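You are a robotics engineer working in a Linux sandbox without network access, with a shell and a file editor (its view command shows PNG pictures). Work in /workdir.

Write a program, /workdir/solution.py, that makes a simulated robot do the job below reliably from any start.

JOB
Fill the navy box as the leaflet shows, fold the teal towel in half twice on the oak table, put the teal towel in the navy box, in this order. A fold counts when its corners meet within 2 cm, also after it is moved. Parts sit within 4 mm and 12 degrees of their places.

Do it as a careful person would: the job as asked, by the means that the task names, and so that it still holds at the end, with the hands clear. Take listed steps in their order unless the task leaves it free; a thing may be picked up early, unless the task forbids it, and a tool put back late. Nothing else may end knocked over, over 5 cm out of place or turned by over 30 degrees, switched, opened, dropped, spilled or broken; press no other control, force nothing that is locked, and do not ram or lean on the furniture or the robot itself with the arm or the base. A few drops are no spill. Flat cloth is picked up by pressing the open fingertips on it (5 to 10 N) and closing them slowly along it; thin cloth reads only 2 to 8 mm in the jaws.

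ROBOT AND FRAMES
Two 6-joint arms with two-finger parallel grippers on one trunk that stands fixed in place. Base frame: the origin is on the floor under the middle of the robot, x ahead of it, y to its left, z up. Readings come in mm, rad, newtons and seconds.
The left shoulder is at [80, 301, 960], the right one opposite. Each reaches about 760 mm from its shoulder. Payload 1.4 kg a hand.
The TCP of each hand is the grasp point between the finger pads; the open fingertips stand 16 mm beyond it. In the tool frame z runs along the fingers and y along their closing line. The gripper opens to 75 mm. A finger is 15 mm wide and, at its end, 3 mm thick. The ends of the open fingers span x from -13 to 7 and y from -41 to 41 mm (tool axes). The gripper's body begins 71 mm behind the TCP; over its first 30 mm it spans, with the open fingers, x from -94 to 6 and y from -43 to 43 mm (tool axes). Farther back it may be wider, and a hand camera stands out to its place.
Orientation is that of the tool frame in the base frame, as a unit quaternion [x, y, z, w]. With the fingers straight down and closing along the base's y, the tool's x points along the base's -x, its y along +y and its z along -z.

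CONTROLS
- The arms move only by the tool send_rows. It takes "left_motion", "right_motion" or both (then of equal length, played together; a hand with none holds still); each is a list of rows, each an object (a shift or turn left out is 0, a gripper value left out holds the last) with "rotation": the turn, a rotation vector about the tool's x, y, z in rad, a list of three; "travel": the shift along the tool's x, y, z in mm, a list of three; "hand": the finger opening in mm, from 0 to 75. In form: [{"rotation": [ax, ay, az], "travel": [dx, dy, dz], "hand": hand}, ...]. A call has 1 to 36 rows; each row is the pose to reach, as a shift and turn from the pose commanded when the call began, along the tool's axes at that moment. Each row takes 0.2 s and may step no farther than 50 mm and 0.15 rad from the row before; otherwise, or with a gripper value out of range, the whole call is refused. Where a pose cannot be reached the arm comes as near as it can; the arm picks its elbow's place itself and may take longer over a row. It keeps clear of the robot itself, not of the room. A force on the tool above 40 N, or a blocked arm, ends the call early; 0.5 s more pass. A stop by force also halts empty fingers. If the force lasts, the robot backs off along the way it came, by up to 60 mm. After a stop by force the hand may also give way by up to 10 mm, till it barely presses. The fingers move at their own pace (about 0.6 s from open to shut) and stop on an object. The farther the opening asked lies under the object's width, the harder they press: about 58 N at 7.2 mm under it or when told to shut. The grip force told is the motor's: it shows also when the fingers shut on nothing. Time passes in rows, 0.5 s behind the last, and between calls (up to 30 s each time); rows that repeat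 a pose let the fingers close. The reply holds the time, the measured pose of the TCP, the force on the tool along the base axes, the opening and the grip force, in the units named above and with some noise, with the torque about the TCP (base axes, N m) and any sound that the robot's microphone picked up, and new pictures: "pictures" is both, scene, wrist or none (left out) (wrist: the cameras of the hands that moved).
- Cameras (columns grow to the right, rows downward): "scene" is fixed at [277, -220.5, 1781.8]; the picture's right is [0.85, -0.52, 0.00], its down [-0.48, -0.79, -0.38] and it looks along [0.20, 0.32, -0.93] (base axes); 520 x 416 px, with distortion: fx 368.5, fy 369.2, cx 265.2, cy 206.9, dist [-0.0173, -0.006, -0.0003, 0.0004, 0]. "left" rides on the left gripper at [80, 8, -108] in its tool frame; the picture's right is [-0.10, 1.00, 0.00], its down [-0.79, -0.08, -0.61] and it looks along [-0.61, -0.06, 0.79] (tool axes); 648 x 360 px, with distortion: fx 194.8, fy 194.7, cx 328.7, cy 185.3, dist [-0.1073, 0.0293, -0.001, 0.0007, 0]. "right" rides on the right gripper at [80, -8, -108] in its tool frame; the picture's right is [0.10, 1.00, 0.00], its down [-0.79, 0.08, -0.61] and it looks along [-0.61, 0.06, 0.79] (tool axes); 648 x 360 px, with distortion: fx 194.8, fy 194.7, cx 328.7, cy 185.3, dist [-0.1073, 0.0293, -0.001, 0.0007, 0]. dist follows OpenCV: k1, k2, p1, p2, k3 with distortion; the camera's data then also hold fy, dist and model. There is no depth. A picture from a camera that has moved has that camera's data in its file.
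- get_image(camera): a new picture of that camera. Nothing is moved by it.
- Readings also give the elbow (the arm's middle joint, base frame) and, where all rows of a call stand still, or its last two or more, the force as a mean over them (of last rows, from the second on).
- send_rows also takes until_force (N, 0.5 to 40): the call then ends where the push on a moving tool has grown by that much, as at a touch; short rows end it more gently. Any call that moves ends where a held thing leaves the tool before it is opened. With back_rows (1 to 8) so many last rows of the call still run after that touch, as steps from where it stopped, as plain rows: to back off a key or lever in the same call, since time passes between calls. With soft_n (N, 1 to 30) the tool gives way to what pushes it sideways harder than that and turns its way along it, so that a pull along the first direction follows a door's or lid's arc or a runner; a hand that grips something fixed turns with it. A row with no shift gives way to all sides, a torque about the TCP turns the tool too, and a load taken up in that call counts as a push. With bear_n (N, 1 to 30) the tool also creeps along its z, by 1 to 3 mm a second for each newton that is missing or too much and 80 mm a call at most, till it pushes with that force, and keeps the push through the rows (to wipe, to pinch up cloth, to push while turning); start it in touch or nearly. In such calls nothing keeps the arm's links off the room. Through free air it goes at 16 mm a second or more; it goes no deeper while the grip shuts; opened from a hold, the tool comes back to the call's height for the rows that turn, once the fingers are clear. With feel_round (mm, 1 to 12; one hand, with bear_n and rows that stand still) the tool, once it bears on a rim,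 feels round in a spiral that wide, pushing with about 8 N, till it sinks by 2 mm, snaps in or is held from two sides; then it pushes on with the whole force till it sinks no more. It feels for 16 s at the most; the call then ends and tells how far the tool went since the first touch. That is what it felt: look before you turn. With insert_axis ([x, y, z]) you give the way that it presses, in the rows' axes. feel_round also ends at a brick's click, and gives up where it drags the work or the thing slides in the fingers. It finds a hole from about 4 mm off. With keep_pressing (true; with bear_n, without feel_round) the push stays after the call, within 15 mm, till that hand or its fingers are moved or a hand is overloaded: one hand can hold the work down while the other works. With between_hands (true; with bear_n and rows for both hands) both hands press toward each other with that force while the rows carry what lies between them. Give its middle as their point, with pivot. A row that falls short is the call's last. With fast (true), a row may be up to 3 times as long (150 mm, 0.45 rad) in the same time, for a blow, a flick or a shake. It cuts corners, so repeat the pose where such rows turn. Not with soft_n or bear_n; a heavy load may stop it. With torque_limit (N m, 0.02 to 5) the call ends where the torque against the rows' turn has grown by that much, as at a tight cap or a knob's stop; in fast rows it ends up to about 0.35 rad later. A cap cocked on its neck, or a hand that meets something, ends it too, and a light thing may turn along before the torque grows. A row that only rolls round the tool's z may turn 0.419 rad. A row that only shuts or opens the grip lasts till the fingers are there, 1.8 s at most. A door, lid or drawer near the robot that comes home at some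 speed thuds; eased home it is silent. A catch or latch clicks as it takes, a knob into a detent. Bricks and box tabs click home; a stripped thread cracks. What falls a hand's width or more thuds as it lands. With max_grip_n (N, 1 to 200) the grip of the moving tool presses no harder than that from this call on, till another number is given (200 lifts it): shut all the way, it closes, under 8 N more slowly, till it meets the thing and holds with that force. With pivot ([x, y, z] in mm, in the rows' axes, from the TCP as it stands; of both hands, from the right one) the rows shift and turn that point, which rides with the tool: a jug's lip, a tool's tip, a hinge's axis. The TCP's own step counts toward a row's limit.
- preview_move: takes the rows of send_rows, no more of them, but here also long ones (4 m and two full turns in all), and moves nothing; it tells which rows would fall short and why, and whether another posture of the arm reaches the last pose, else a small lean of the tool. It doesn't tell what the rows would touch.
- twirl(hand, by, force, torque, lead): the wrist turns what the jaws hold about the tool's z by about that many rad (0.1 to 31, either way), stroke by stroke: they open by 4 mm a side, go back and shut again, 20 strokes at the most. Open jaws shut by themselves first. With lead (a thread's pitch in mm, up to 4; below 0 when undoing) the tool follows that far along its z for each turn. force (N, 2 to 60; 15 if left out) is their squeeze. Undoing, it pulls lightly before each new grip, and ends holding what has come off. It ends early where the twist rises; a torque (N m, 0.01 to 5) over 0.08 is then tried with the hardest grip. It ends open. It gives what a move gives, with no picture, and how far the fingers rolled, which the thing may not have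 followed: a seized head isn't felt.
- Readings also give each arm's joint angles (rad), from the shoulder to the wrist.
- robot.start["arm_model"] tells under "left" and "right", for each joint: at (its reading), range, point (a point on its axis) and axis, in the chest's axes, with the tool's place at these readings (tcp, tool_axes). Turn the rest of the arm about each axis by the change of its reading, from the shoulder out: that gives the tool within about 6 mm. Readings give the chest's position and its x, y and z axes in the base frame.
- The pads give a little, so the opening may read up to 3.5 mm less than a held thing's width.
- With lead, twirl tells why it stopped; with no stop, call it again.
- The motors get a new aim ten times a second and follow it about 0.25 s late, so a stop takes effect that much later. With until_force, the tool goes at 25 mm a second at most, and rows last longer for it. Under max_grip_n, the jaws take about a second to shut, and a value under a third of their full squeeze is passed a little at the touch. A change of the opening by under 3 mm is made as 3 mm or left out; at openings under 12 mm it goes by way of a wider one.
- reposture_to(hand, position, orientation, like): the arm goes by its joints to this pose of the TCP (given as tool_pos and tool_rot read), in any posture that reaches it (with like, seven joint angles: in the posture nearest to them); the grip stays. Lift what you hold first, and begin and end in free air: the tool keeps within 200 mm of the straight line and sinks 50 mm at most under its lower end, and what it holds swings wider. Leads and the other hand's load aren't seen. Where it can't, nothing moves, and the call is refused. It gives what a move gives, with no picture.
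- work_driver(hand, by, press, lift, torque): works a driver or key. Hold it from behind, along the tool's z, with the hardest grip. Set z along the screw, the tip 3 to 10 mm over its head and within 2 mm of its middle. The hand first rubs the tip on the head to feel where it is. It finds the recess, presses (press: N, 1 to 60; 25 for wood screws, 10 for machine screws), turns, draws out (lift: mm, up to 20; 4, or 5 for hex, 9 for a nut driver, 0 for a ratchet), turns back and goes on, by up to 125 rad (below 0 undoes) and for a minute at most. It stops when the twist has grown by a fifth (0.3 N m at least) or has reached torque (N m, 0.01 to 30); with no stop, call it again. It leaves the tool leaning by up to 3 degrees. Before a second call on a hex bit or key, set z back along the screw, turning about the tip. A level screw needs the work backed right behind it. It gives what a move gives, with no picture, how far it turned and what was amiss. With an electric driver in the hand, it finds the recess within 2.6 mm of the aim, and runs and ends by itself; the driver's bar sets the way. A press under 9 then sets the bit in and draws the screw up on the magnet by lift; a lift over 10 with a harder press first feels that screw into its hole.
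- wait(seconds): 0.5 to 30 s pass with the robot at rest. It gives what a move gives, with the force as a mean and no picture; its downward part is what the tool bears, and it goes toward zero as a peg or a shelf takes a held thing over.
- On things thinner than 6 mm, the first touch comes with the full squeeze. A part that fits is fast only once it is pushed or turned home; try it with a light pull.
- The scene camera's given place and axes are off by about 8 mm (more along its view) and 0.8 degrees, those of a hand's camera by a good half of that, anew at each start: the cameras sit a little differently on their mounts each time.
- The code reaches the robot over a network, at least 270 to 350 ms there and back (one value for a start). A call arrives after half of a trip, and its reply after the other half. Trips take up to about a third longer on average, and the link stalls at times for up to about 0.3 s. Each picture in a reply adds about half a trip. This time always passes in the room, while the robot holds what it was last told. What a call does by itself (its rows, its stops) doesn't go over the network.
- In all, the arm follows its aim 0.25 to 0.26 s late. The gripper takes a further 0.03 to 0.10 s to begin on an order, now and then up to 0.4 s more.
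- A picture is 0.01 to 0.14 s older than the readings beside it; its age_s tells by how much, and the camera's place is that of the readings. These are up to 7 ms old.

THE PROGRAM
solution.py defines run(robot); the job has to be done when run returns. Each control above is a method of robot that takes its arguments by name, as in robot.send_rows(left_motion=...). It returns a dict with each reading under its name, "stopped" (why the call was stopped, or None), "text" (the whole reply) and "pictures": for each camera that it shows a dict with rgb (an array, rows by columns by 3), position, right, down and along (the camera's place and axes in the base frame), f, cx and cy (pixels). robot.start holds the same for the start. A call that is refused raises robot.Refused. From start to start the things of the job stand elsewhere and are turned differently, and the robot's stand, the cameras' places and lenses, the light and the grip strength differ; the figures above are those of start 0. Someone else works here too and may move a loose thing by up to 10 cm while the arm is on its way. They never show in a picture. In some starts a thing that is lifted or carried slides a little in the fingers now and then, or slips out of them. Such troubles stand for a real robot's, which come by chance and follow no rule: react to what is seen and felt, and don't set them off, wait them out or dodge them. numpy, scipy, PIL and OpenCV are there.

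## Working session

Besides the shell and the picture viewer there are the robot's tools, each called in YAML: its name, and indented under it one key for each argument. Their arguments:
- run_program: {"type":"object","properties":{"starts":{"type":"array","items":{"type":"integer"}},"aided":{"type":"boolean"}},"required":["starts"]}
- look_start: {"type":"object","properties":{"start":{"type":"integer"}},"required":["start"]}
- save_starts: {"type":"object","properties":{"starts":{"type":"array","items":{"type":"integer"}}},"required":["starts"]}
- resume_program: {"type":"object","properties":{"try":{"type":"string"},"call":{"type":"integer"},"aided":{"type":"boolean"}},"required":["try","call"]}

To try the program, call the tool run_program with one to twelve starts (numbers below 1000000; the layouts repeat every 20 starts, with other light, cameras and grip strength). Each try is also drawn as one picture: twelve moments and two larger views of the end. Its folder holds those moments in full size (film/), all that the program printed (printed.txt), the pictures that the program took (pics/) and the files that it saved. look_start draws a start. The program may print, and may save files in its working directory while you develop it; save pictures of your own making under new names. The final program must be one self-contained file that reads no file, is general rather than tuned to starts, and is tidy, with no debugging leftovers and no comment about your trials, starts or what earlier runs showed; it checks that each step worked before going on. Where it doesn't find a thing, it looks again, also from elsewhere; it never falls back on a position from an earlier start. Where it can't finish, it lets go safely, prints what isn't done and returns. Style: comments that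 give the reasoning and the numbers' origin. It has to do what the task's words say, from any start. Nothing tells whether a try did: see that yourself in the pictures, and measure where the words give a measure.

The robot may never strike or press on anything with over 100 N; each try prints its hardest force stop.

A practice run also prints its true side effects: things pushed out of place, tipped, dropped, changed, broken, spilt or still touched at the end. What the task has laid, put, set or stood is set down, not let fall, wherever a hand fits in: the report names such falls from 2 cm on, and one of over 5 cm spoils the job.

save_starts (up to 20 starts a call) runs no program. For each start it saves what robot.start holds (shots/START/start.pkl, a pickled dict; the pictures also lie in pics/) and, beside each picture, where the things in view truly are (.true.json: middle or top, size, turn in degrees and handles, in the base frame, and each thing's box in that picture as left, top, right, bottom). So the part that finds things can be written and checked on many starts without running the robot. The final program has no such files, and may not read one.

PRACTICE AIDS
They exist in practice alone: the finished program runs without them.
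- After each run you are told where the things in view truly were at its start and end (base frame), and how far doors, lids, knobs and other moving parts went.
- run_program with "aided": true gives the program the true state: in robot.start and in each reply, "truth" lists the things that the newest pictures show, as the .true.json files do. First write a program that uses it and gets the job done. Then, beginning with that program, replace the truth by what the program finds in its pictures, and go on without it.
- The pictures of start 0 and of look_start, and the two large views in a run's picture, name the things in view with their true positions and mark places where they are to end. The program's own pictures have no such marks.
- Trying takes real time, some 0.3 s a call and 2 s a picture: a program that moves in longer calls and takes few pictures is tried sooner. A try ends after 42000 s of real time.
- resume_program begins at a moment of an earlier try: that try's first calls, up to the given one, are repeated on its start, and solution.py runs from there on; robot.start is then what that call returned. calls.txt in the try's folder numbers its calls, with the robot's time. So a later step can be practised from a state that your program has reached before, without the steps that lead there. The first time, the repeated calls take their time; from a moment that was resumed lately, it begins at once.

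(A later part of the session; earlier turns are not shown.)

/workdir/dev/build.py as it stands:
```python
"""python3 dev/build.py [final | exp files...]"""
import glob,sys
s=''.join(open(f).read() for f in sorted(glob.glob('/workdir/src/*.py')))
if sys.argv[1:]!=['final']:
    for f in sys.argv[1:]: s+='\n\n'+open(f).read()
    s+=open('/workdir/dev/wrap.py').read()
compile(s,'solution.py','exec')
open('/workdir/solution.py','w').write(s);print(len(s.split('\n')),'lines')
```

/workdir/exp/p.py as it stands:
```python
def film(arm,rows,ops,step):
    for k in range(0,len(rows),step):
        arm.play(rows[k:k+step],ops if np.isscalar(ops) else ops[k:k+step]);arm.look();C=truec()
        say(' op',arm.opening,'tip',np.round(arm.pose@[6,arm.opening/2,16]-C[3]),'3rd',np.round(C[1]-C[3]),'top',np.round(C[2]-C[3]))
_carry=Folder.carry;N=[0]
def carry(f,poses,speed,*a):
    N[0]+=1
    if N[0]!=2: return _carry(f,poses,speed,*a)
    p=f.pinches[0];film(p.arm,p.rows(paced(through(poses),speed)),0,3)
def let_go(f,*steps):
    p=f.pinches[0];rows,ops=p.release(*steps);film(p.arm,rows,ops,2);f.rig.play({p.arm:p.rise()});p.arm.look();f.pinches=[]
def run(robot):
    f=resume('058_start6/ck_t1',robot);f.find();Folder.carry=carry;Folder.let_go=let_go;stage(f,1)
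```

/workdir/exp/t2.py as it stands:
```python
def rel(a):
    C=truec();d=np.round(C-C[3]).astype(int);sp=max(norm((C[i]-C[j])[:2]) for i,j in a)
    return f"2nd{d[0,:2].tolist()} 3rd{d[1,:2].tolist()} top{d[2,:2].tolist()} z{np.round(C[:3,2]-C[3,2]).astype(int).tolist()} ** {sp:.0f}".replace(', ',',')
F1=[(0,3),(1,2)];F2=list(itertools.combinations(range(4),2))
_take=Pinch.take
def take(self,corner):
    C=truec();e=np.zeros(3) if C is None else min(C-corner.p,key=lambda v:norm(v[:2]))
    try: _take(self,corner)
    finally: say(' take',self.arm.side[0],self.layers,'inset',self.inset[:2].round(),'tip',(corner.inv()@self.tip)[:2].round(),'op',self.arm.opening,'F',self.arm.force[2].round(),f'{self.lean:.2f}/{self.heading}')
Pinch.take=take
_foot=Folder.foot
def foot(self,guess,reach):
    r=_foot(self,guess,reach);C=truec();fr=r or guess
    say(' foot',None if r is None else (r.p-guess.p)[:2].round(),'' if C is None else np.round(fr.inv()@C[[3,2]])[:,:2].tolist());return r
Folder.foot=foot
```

View /workdir/view/a.png

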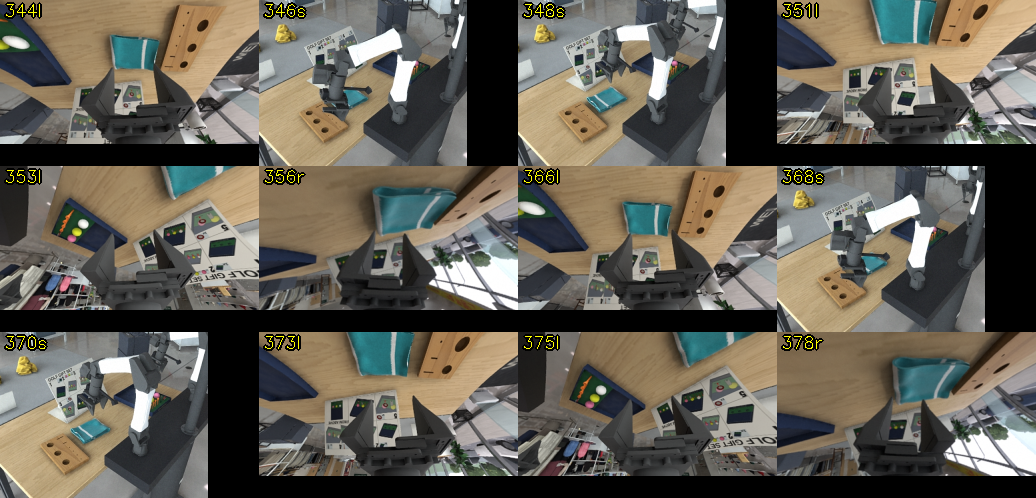

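```bash
cd /workdir && wc -l src/* && cat dev/b.sh dev/t.sh dev/tw.sh
```

```text
    14 src/00_head.py
   160 src/10_geometry.py
   255 src/20_view.py
    78 src/25_things.py
   203 src/30_survey.py
   124 src/35_find.py
   254 src/40_rig.py
   216 src/50_bench.py
   138 src/60_balls.py
   265 src/65_parts.py
   155 src/70_block.py
   187 src/75_cloth.py
   252 src/80_towel.py
    34 src/90_run.py
  2335 total
cd /workdir && python3 dev/build.py exp/t0.py exp/t2.py exp/trace.py exp/full.py $@
cd /workdir && python3 dev/build.py exp/t0.py exp/t2.py exp/t1.py exp/p.py
for d in /workdir/runs/$1*; do echo ${d##*/}; grep -h "take [lr] [24]\|NOTE\|  ! \|Error" $d/out.txt | grep -v "towel \[2[789]" | sed 's/^\[\([0-9]*\) [0-9]*\]/\1/;s/NOTE towel//;s/  */ /g;s/\. /,/g;s/\.\]/]/g;s/take //;s/inset //' | cut -c1-130 | tr '\n' '|'; echo; done
```

```bash
cd /workdir && cat src/80_towel.py
```

```text
# ---------------------------------------------------------------- folding the towel

def tilted(spot, tilt):
    return spot @ Pose(R=about_x(tilt))


class Folder:
    """Folds the towel and lays it in the bay. Its frames have x away from the robot."""

    STRETCH = 12.0  # the hands pull this far apart, so that the hem between them hangs straight
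    # Turning two layers over pushes the inner one 2 cm beyond the outer (pi times the thickness),
    # and carrying the stack draws its lowest layer back by 1 cm. So the first fold lays its upper
    # layer this far to the right, and the second stops this far short.
    SHEAR = -10.0
    SHORT = -16.0
    TILT = -0.65

    def __init__(self, bench):
        self.bench, self.rig = bench, bench.rig
        self.frame, self.size = bench.towel, TOWEL_SIZE  # the oblong round the towel
        self.pinches = []

    def corners(self, margin=0.0):
        return self.frame @ (np.r_[self.size / 2 + margin, 0] * grid(1, 1))

    def find(self):
        """Measure the towel's outline anew, from a hand that is raised over its near edge."""
        bench = self.bench
        for _ in range(5):
            arm = self.rig.left if self.frame.p[1] > 0 else self.rig.right
            _, y, z = SHOULDER[arm.side]
            place = np.clip([self.corners()[:, 0].min() + 30, self.frame.p[1], z], [215, y - 160, z], [420, y + 160, z])
            bench.make_way_for(arm)
            arm.travel(arm.eased(Pose(place, FINGERS_DOWN)), WIDE_OPEN)
            view = arm.look()
            outline = cloth_outline(view)
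            self.frame, self.size = outline or bench.search({"towel": cloth_outline})["towel"]
            # It counts if all of it is in the picture, and about where the hand expected it.
            if (outline and view.inside(view.project(self.corners(12))).all()
                    and abs(np.clip(self.frame.p[1], y - 160, y + 160) - place[1]) < 60):
                return
        raise Trouble("cannot see the whole towel")

    def sight(self, pinch, depths):
        """Hover by the near corner on a pinch's side. Gives its pose, as that arm's readings
        need it. A finger may hide it, so it is sought from up to three places."""
        arm = pinch.arm
        corner = np.r_[self.size * [-0.5, -0.5 * pinch.inward], LAYER * pinch.layers / 2]
        if pinch.plan(self.frame @ Pose(corner), depths) == math.inf:
            raise Trouble("the towel lies out of reach")
        astride = pinch.astride(pinch.spot(self.frame @ Pose(corner)), pinch.opening)
        for inward, height in ((0, 70), (-25, 80), (45, 110)):
            shift = self.frame.R @ [min(45 - pinch.inset[0], 0), inward * pinch.inward, height]
            arm.travel(arm.eased(astride.shifted(shift)), pinch.opening, TABLE_Z + 80 if inward else SAFE_Z)
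            view = arm.look()
            seen = cloth_corner(view, self.frame, corner, 30)
            if seen is not None:
                return Pose(arm.needs(view, seen), self.frame.R)
        raise Lost

    def take(self, pinch, depths):
        corner = self.sight(pinch, depths)
        if pinch.plan(corner, depths) == math.inf:
            raise Trouble("the towel lies out of reach")
        self.pinches.append(pinch)
        pinch.take(corner)
        return pinch.spot(corner)

    def carry(self, poses, speed, offsets=None):
        """Move the pinches as one through these poses, each at its offset. After a stop that
        leaves the cloth in the fingers, they go on from where they are."""
        way, offsets = paced(through(poses), speed), offsets or [np.zeros(3)]
        tracks = {pinch.arm: pinch.rows([pose @ Pose(offset) for pose in way])
                  for pinch, offset in zip(self.pinches, offsets)}
        for _ in range(3):
            whole = self.rig.play({arm: (rows, 0) for arm, rows in tracks.items()})
            if not all(pinch.held() for pinch in self.pinches):
                raise Lost
            if whole:
                return
            reached = sum(np.linalg.norm(np.array(rows) - arm.joints, axis=1) for arm, rows in tracks.items()).argmin()
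            tracks = {arm: rows[reached:] for arm, rows in tracks.items()}

    def let_go(self, *steps):
        self.rig.play({pinch.arm: pinch.release(*steps) for pinch in self.pinches})
        self.rig.play({pinch.arm: pinch.rise() for pinch in self.pinches})
        self.pinches = []

    def put_down(self):
        """Give up: what the hands still hold is laid down where they took it."""
        tracks = {pinch.arm: (pinch.arm.line(pinch.arm.wanted, pinch.rows([pinch.origin.raised(12)])[0], 14), 0)
                  for pinch in self.pinches if pinch.held()}
        if tracks:
            self.rig.play(tracks)
        if self.pinches:
            self.let_go((52, 0, 0))

    def turner(self, bed):
        """The cost of turning the once folded towel's right end over, and the pinch for it."""
        ends = [bed @ Pose([0, y, 0]) for y in (90, -TOWEL_SIZE[1] / 2)]
        pinches = [Pinch(arm, 1, 2) for arm in self.rig.arms.values()]
        return min(((sum(pinch.plan(end, (60,)) for end in ends), pinch) for pinch in pinches), key=lambda way: way[0])

    def bed(self):
        """Where the middle of the once folded towel's near edge is to lie: square to the box,
        7 cm or more beside it as suits the arms' reach, and no nearer than the box's wall, which
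        is sure to be on the table."""
        box = self.bench.box
        x, y, _ = box @ [28 - BOX_SIZE[0] / 2, BOX_SIZE[1] / 2 + 70 + TOWEL_SIZE[1] / 2, 0]
        return min((Pose([max(x, 313), y + more, TABLE_Z], about_z(box.yaw)) for more in range(0, 101, 25)),
                   key=lambda bed: self.turner(bed)[0] + Pinch(self.bench.filler, 1, 4).plan(bed, (70,)) / 2)

    def foot(self, guess, reach):
        """The frame of the hanging towel's lower edge, as it lies on the table, or None.
        Each hand's camera sights the corner on its side."""
        frame, ends, shifts = (guess @ Pose([70, 0, 0])).at_height(TABLE_Z), [], []
        for pinch in self.pinches:
            view, corner = pinch.arm.look(), np.array([-70, -pinch.inward * TOWEL_SIZE[1] / 2, LAYER / 2])
            seen = cloth_corner(view, frame, corner, reach)
            if seen is not None:
                ends.append(pinch.arm.needs(view, seen))
                shifts.append((ends[-1] - frame @ corner) * [1, 1, 0])
        if len(ends) == 2:
            return between(*ends).at_height(guess.p[2])
        return guess.shifted(shifts[0]) if ends else None

    def first_fold(self):
        """Both hands lift the near edge till the towel hangs. They set the other edge down
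        toward the robot, lay the lower half out ahead of it and bring their edge back on top."""
        pinches = [Pinch(self.rig.left, -1, 1), Pinch(self.rig.right, 1, 1)]
        for pinch in pinches:
            self.take(pinch, (12, 26, 40))
        ends = [pinch.tip - self.frame.R[:, 0] * pinch.inset[0] for pinch in pinches]
        start, bed = (frame.at_height(pinches[0].level) for frame in (between(*ends), self.bed() @ Pose([-28, 15, 0])))

        def way(frame, *points):
            return [frame @ Pose([x, 0, z]) for x, z in points]

        def carry(poses, speed, stretch=self.STRETCH):
            half = (norm(ends[0] - ends[1]) + stretch) / 2
            self.carry(poses, speed, [[pinch.inset[0], -pinch.inward * half, 0] for pinch in pinches])
            return poses[-1:]

        last = carry(way(start, (0, 0), (0, 30)), 15, 0.0)
        last = carry(last + way(start, (40, 120), (90, 200), (70, 262), (40, 285)) + way(bed, (-57, 285)), 28)
        self.rig.robot.wait(seconds=1.5)  # the swinging dies down
        last = carry(last + way(bed, (-57, 245), (-22, 222), (33, 195), (98, 145)), 14)
        # The cameras see little behind the hands, so the foot may only show on the way back.
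        foot, reach = bed @ Pose([20, -10, 0]), 90
        for points in (((92, 125), (76, 115), (54, 98)), ((34, 76),), ()):
            seen = self.foot(foot, reach)
            if seen is not None:
                foot, reach = seen, 40
            if points:
                last = carry(last + way(foot, *points), 14)
        if reach > 40:
            raise Lost
        middle = (pinches[0].inset[1] + pinches[1].inset[1]) / 2
        carry(last + way(foot @ Pose([0, middle - self.SHEAR, 0]), (12, 50), (0, 20), (0, 14)), 8)
        # Each pinch leaves an arch that holds 12 mm of cloth; the inner fingers stroke it out.
        self.let_go((60, 0, 0), (60, 0, -16), (75, -32, -16), (75, -32, -16), (50, 8, -16), (50, 8, -16), (50, 8, 12))
        self.frame, self.size = (foot @ Pose([70, 0, 0])).at_height(TABLE_Z), TOWEL_SIZE * [0.5, 1]

    def second_fold(self):
        """One hand takes the strip's left end and turns it over onto the right end."""
        pinch = self.turner(self.frame @ Pose([-70, 0, 0]))[1]
        arm = pinch.arm
        self.bench.make_way_for(arm)
        start = self.take(pinch, (60,))
        left = np.array([-70, 190, LAYER])

        def goal(corner):
            return (Pose(corner, start.R) @ Pose(pinch.inset * [1, -1, 1] + [2, -self.SHORT, 0])).at_height(pinch.level)

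        def arc(degrees, tilt):
            angle, radius = math.radians(degrees), norm(end.p - start.p) / 2
            return tilted(start.blend(end, (1 - math.cos(angle)) / 2).raised(0.9 * radius * math.sin(angle)), tilt)

        end = goal(self.frame @ left)
        way = [arc(0, pinch.steepest), arc(10, pinch.steepest), arc(30, 0.3), arc(55, 0.15), arc(75, 0.0),
               arc(95, -0.1), arc(115, -0.2), arc(130, -0.3) @ Pose(R=turn([0, max(pinch.lean - 0.2, 0), 0]))]
        self.carry(way, 14)
        view = arm.look()
        seen = cloth_corner(view, self.frame, left, 30)
        if seen is not None:
            end = goal(arm.needs(view, seen))
        self.carry(way[-1:] + [arc(155, -0.5), tilted(end.raised(30), -0.6), tilted(end.raised(16), -0.6)], 10)
        self.let_go((60, -24, 15), (60, -70, 22))
        self.frame, self.size = self.frame @ Pose([0, TOWEL_SIZE[1] / 4, 0]), TOWEL_SIZE / 2

    def lay_in_box(self):
        """The stack is pinched at its bend, far from its corners, and drawn over the box's wall.
        Its open end trails behind, where the layers' own weight keeps them together."""
        bench = self.bench
        pinch = Pinch(bench.filler, 1, 4)
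        bench.make_way_for(pinch.arm)
        start = self.take(pinch, (70,))

        def way(frame, *points):
            return [tilted(frame @ Pose([0, y, z]), tilt) for y, z, tilt in points]

        last = way(start, (0, 0, pinch.steepest), (0, 25, 0.4))
        self.carry(last, 10)
        # It stops short of the wall, and goes on once the box is seen to have stayed put.
        for look in range(4):
            before = bench.box
            box = bench.watch(pinch.arm, "box")[1] or before
            bay = self.bay(pinch, box)
            ahead = (bay.inv() @ last[-1].p)[1]
            if look and norm(box.p - before.p) < 10:
                break
            last = last[-1:] + way(bay, (min(ahead, 225), 50, 0.2))
            self.carry(last, 14)
        rest = [(y, z, self.TILT) for y, z in ((170, 60), (70, 60), (15, 40)) if y < ahead]
        self.carry(last[-1:] + way(bay, *rest, (-12, 22, self.TILT)), 12)
        self.let_go((52, 0, 8))
        self.frame = (box @ Pose(BAY_MIDDLE)).at_height(TABLE_Z)

    def bay(self, pinch, box):
        """The spot at which a pinch has the stack in the middle of the bay."""
        return pinch.spot(box @ Pose(BAY_MIDDLE - [*TOWEL_SIZE / 4, 0])).at_height(TABLE_Z + BOX_FLOOR + 8)

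    def boxed(self):
        """Whether the towel's outline lies within the bay (196 by 238 mm), as far as can be seen."""
        return within(self.bench.box.inv() @ self.corners(), BAY_MIDDLE[:2], (226, 274)).all()

    def finish(self):
        """The towel's outline tells which step is due, and so whether the last one worked.
        Halved, a side comes out up to 2 cm longer, for the bend and the wavy hem."""
        for _ in range(9):
            self.find()
            halved = self.size < TOWEL_SIZE / 2 + [22, 35]
            if halved.all() and not self.boxed():
                self.bench.find_again("box")
            if self.boxed():
                return
            try:
                if halved.all():
                    self.lay_in_box()
                elif self.size[1] < TOWEL_SIZE[1] - 70:
                    raise Trouble("the towel lies crumpled")
                elif halved[0]:
                    self.second_fold()
                else:
                    self.first_fold()
            except Lost:
                pass
            finally:
                self.put_down()
        raise Trouble("the towel could not be handled")
```

```bash
cd /workdir && sh dev/b.sh && cat src/75_cloth.py && cat exp/t0.py exp/t2.py exp/trace.py exp/full.py
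```

```text
2491 lines


# ---------------------------------------------------------------- seeing and holding cloth

class Lost(Exception):
    """The towel is not where it was thought to be, or no longer in the fingers."""


def rim_of_cloth(inner, outer):
    """Green less 0.9 of red is zero on wood, lit or shaded, so shadows make no edge."""
    step = (inner - outer) @ [-0.9, 1.0, 0.0]
    return step * 2, is_teal(inner) & ~is_teal(outer) & ~is_pale(outer) & (step > 10)


def with_stripes(teal, cells):
    """A map of teal cells, with the towel's white stripes filled in up to so many cells wide."""
    return cv2.morphologyEx(np.uint8(teal), cv2.MORPH_CLOSE, np.ones((cells + 1, cells + 1), np.uint8)) > 0


def cloth_outline(view):
    """The smallest oblong round the cloth in a picture: its pose, with x away from the robot,
    and its size. None if there is too little. The less it covers, the thicker it must lie."""
    layers = 2
    for _ in range(2):
        teal = is_teal(view.colours(view.project(TABLE_MAP + UP * LAYER * min(layers, 4))))
        patches = ndimage.label(with_stripes(ndimage.binary_opening(teal, np.ones((3, 3))), 6))[0]
        cells = TABLE_MAP[patches == np.bincount(patches[patches > 0], minlength=1).argmax()]
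        layers = TOWEL_SIZE.prod() / (len(cells) * CELL ** 2)
        if not 0.7 < layers < 12:
            return None
    middle, size, degrees = cv2.minAreaRect(np.float32(cells[:, :2]))
    quarters = round(degrees / 90)
    size = np.array(size)[::-1 if quarters % 2 else 1] + CELL / 2
    return Pose([*middle, TABLE_Z], about_z(math.radians(degrees - 90 * quarters))), size


def cloth_corner(view, frame, corner, reach):
    """A corner of the towel's outline, or None. It is sought within reach of `corner`, which is
    given in a frame that has the towel round its origin."""
    signs = np.sign(corner[:2])
    # Roughly, it is where cloth fills a square and bare strips lie beyond two of its sides.
    offsets, at = (grid(size, 2.0).reshape(size + 1, -1, 3) for size in (reach + 40, 40))
    offsets = offsets * [*signs, 1]
    points = frame @ (corner + offsets)
    pixels = view.project(points)
    shown, cloth = view.inside(pixels) & ~view.behind_hand(points), with_stripes(is_teal(view.colours(pixels)), 12)
    shares = np.array([cv2.filter2D(np.float32(layer & shown), -1, np.float32(area / area.sum()))[20:-20, 20:-20]
                       for layer, area in ((cloth, within(at, -13, (26, 26))),
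                                           (~cloth, within(at, (4, -20), (8, 40))),
                                           (~cloth, within(at, (-20, 9), (40, 18))))])
    score = shares.sum(0) * (shares.min(0) > 0.6)
    if score.max() < 2.3:
        return None
    rough = corner + offsets[20:-20, 20:-20].reshape(-1, 3)[score.argmax()]

    def draw(values):
        """The two edges up to 6 cm from the corner; values are its shift and their turns."""
        tip = rough + [values[0], values[1], 0]
        edges = []
        for axis, angle in enumerate(values[2:]):
            along, out = (about_z(angle)[:, k] * signs[k] for k in (axis, 1 - axis))
            edges.append(Outline.line(tip - along * 6, tip - along * 60, 24, out))
        return Outline.joined(edges).placed(frame).drawn(view)

    fit = fit_edges(view, draw, [4, 4, 0.08, 0.08], rim_of_cloth, (8, 4, 2))
    return frame @ (rough + [fit.values[0], fit.values[1], 0])


def between(left, right):
    """The level pose midway between two points, with its y toward the left one."""
    return Pose((left + right) / 2, about_z(math.atan2(right[0] - left[0], left[1] - right[1])))


def through(poses):
    """A path through these poses."""
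    def path(share):
        k = min(int(share * (len(poses) - 1)), len(poses) - 2)
        return poses[k].blend(poses[k + 1], share * (len(poses) - 1) - k)
    return path


class Pinch:
    """One hand's hold on a side edge of the towel. The inner finger presses on the cloth and
    stands still, so that the rest lies as it lay, while the outer one sweeps the edge up to it.
    The hand is placed by a spot: a level pose at the inner fingertip, facing away from the robot."""

    # By the number of layers: the opening, how far in the inner finger stands, the push (N) and
    # the steepest tilt. The hand tilts so that the outer finger is on the table, below them all.
    WAYS = {1: (40.0, 36.0, 7.0, 0.07), 2: (68.0, 58.0, 8.0, 0.42), 4: (54.0, 39.0, 8.0, 0.32)}

    def __init__(self, arm, inward, layers):
        self.arm, self.inward, self.layers = arm, inward, layers  # inward: 1 or -1, along the spot's y
        self.lean = self.heading = 0.0
        self.inset = None  # from the towel's near corner to the inner fingertip
        self.origin = None  # the spot where it took hold
        self.opening, self.bite, self.push, self.steepest = self.WAYS[layers]
        self.step = 0.8 * layers * LAYER if layers > 1 else 1.0  # a finger squeezes a pile by a fifth
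        self.creep = 6.0 * (layers == 4)
        self.level = TABLE_Z + max(4.0, layers * LAYER / 2 + 1)
        self.width = 4.0 if layers == 1 else 8.0

    def finger(self, opening):
        """The inner fingertip's lowest corner, in the tool's frame."""
        return np.array([6.0 if self.lean > 0.05 else -4.0, self.inward * opening / 2, 16.0])

    @property
    def tip(self):
        return self.arm.pose @ self.finger(self.width)

    def pose(self, spot, tilt=0.0, opening=None):
        R = spot.R @ about_z(self.heading) @ about_x(self.inward * tilt) @ hand_axes(0, self.lean)
        return holding(spot.p, R, self.finger(opening or self.width))

    def astride(self, spot, opening):
        opening = max(opening, self.width + 3)
        tilt = min(math.asin(min(self.step / opening, 1)), self.steepest)
        return self.pose(spot.at_height(TABLE_Z + max(4, opening * math.sin(tilt) + 1)), tilt, opening)

    def spot(self, corner):
        """Where the inner finger belongs, for the pose of the towel's corner."""
        return (corner @ Pose(self.inset)).at_height(self.level)

    def plan(self, corner, depths):
        """Choose how far behind the corner to pinch, with a lean and a heading that the arm can
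        take there. Gives their cost."""
        ways = itertools.product(depths, np.arange(-0.6, 0.7, 0.05), (0.0, 0.2, -0.2, 0.4, -0.4, 0.6, -0.6))
        for cost, depth, self.lean, self.heading in sorted(
                (way[0] / 15 + abs(way[1] - 0.2) + 4 * abs(way[2]), *way) for way in ways):
            self.inset = np.array([depth, self.inward * self.bite * math.cos(self.heading), 0])
            spot = self.spot(corner)
            poses = self.astride(spot, self.opening), self.astride(spot, 0)
            if min(map(self.arm.slack, poses)) > REACH_MARGIN:
                return cost
        return math.inf

    def held(self):
        return 1.4 < self.arm.opening < 8 + 3 * self.layers

    def take(self, corner):
        """Come down beside the corner, press and close."""
        arm, spot = self.arm, self.spot(corner)
        self.origin, start = spot, self.astride(spot, self.opening)
        arm.move(start.raised(42), 20)
        arm.settle(start.raised(42), 1.5, 9)
        arm.move(start.raised(-3), 10)
        for _ in range(2):
            if arm.force[2] < self.push - 1.2:
                arm.push += self.push - max(arm.force[2], 0)
                arm.play([arm.wanted] * 2)
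        self.inset = (corner.inv() @ (arm.pose @ self.finger(arm.opening))) * [1, 1, 0]
        # Fingers that have stopped high stand on something else, and must not close.
        if arm.pose.p[2] < start.p[2] + 9:
            droop, push = arm.droop, arm.push
            # The robot stops if the cloth slips a little as it bunches up; then go on closing.
            for _ in range(3):
                openings = list(np.arange(arm.opening - 4, 3, -4)) + [0, 0]
                arm.droop, arm.push = droop, push
                poses = [self.astride(spot @ Pose([0, self.creep * (1 - opening / self.opening), 0]), opening)
                         for opening in openings]
                if arm.play([arm.row(pose.raised(-3)) for pose in poses], openings, max_grip_n=200):
                    break
        arm.droop, arm.push = np.zeros(6), 0.0
        if not self.held() or self.layers > 1 and arm.opening < 4 + self.layers / 2:
            raise Lost

    def rows(self, spots):
        """Rows for spots that may be tilted about their x."""
        tilts = [math.asin(spot.R[2, 1]) for spot in spots]
        poses = [self.pose(spot @ Pose(R=about_x(-tilt)), tilt) for spot, tilt in zip(spots, tilts)]
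        return [self.arm.row(self.arm.eased(pose, self.finger(self.width), 0.02)) for pose in poses]

    def release(self, *steps):
        """A track that lets go. Each step gives the opening, and how far the inner finger is by
        then to have gone outward and up."""
        arm = self.arm
        start = arm.rig.survey.tool(arm.side, arm.wanted)
        away = unit(start.R[:, 1] * [1, 1, 0]) * -self.inward
        steps = np.array([(self.width, 0, 0), *steps], float)
        openings, outs, ups = np.vstack([np.linspace(a, b, 5)[1:] for a, b in zip(steps, steps[1:])]).T
        poses = [start.shifted(away * ((opening - self.width) / 2 + out) + UP * up)
                 for opening, out, up in zip(openings, outs, ups)]
        return [arm.row(arm.eased(pose, margin=0.0)) for pose in poses], openings

    def rise(self):
        """A track that lifts the open fingers clear."""
        arm = self.arm
        return arm.line(arm.wanted, arm.row(arm.eased(arm.pose.raised(80))), 15), None
def truec():
    t=_REC.truth.get('teal towel');return None if not t else np.array(t[0]['own_corners'])+OFF
def tc(frame=None):
    C=truec()
    if C is None: return ''
    if frame is not None: C=Pose(frame.p*[1,1,0]+[0,0,740],frame.R).inv()@C
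    return str(np.round(C).astype(int).tolist()).replace(' ','')+f" top{_REC.truth['teal towel'][0]['top_z']-740:.0f}"
OFF=np.zeros(3)
def setoff(bench):
    """truth -> survey frame, from box and block"""
    global OFF
    OFF=np.mean([bench.marks[k].pose.p-_REC.truth[n][0]['centre'] for k,n in(('box','navy box'),('block','wooden stock block')) if n in _REC.truth],0)*[1,1,0];bench.OFF=OFF
def resume(path,robot):
    global OFF
    s=restore('/workdir/runs/'+path+'.pkl');f=s[0] if isinstance(s,tuple) else s;b=getattr(f,'bench',f);b.rig.robot=robot;OFF=getattr(b,'OFF',OFF)
    return s
Arm.push=0.0
def rel(a):
    C=truec();d=np.round(C-C[3]).astype(int);sp=max(norm((C[i]-C[j])[:2]) for i,j in a)
    return f"2nd{d[0,:2].tolist()} 3rd{d[1,:2].tolist()} top{d[2,:2].tolist()} z{np.round(C[:3,2]-C[3,2]).astype(int).tolist()} ** {sp:.0f}".replace(', ',',')
F1=[(0,3),(1,2)];F2=list(itertools.combinations(range(4),2))
_take=Pinch.take
def take(self,corner):
    C=truec();e=np.zeros(3) if C is None else min(C-corner.p,key=lambda v:norm(v[:2]))
    try: _take(self,corner)
    finally: say(' take',self.arm.side[0],self.layers,'inset',self.inset[:2].round(),'tip',(corner.inv()@self.tip)[:2].round(),'op',self.arm.opening,'F',self.arm.force[2].round(),f'{self.lean:.2f}/{self.heading}')
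Pinch.take=take
_foot=Folder.foot
def foot(self,guess,reach):
    r=_foot(self,guess,reach);C=truec();fr=r or guess
    say(' foot',None if r is None else (r.p-guess.p)[:2].round(),'' if C is None else np.round(fr.inv()@C[[3,2]])[:,:2].tolist());return r
Folder.foot=foot
import functools as _ft
def _brief(x):
    if isinstance(x,Pose): return f'P{np.round(x.p,1)}y{math.degrees(x.yaw):.1f}'
    if isinstance(x,Arm): return x.side
    if isinstance(x,Part): return x.name
    if isinstance(x,View): return 'v'
    if isinstance(x,(tuple,list)): return '('+','.join(map(_brief,x))+')'
    if isinstance(x,dict): return '{'+','.join(f'{k}:{_brief(v)}' for k,v in x.items())+'}'
    if isinstance(x,np.ndarray): return str(np.round(x,1).tolist())
    if isinstance(x,float): return f'{x:.2f}'
    return 'f' if callable(x) else str(x)[:30]
def trace(cls,*names,extra=None):
    for name in names:
        def mk(f,name):
            def g(self,*a,**k):
                r=f(self,*a,**k);say(cls.__name__+'.'+name,_brief(a),'->',_brief(r),extra(self,a,r) if extra else '');return r
            return g
        setattr(cls,name,mk(getattr(cls,name),name))
def near_truth(name,p):
    ts=_REC.seen.get(name) if hasattr(_REC,'seen') else None
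    if not ts: return ''
    t=min(ts,key=lambda t:norm(np.array(t['centre'])-p));return f"T{t['centre']}t{t['tilt']}z{t['foot_top_z']}"
_N={'box':'navy box','block':'wooden stock block'}
trace(Bench,'search','calibrate')
0 and trace(Bench,'watch',extra=lambda s,a,r:near_truth(_N[a[1]],np.zeros(3)))
trace(Survey,'sight_fingers')
trace(Balls,'pick','put')
trace(Balls,'look_again',extra=lambda s,a,r:near_truth(a[1]+' gift ball',np.zeros(3)))
trace(Parts,'take','insert',extra=lambda s,a,r:f'w{s.arm.opening}')
_peck=Parts.peck
def _pk(s,entry,tip):
    m=getattr(s,'miss',None);s.miss=None;r=_peck(s,entry,tip);say('   lastmiss',_brief(m),'tip',_brief(tip),r,'at',_brief(s.arm.pose@tip-entry@tip),'F',s.arm.force);return r
Parts.peck=_pk
trace(Carrier,'station','carry','needed','in_hand',extra=lambda s,a,r:near_truth(_N['block'],np.zeros(3))+f' droop{np.round(s.arm.droop[3:])} z{s.arm.pose.p[2]:.0f}')
trace(Arm,'anchor');trace(Arm,'approach',extra=lambda s,a,r:f'{_brief(s.pose.p-a[0].p)} {s.force} droop{_brief(s.droop[3:])}')
_th=tee_head
def tee_head(v,near,reach):
    r=_th(v,near,reach);say('   head',_brief(None if r is None else r-near));return r
_steps=steps
def steps(bench,carrier):
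    def wrap(w,s):
        def g():
            try: s()
            except Trouble as e: say('NOTE',w,e);raise
            if w=='look round' and _REC.truth: setoff(bench)
            tag={'look round':'look','bring the block within reach':'block','box the white ball':'balls','box ball marker':'parts','clear the towel':'filled'}.get(w)
            if tag: checkpoint(tag,(bench,carrier))
        return w,g
    return [wrap(*x) for x in _steps(bench,carrier)]
_find=Folder.find
def find(f):
    _find(f);C=truec();k=getattr(f,'k',0);f.k=k+1;ex=''
    if C is not None:
        if f.size[1]>300: ex=f'L{np.round(C[0]-C[3])[:2]} R{np.round(C[1]-C[2])[:2]} gap{(f.bench.box.inv()@C[1:3])[:,1].min()-125:.0f}' if f.size[0]<200 else ''
        else: ex=rel(F2)+(f' bay{(f.bench.box.inv()@f.frame.p-BAY_MIDDLE)[:2].round()}' if f.boxed() else '')
    say('NOTE towel',f.size.round(),ex);checkpoint(f't{k}',f)
Folder.find=find
_pd=Folder.put_down
def pd(f):
    if f.pinches: say('NOTE put_down',[p.arm.opening for p in f.pinches])
    _pd(f)
Folder.put_down=pd
```

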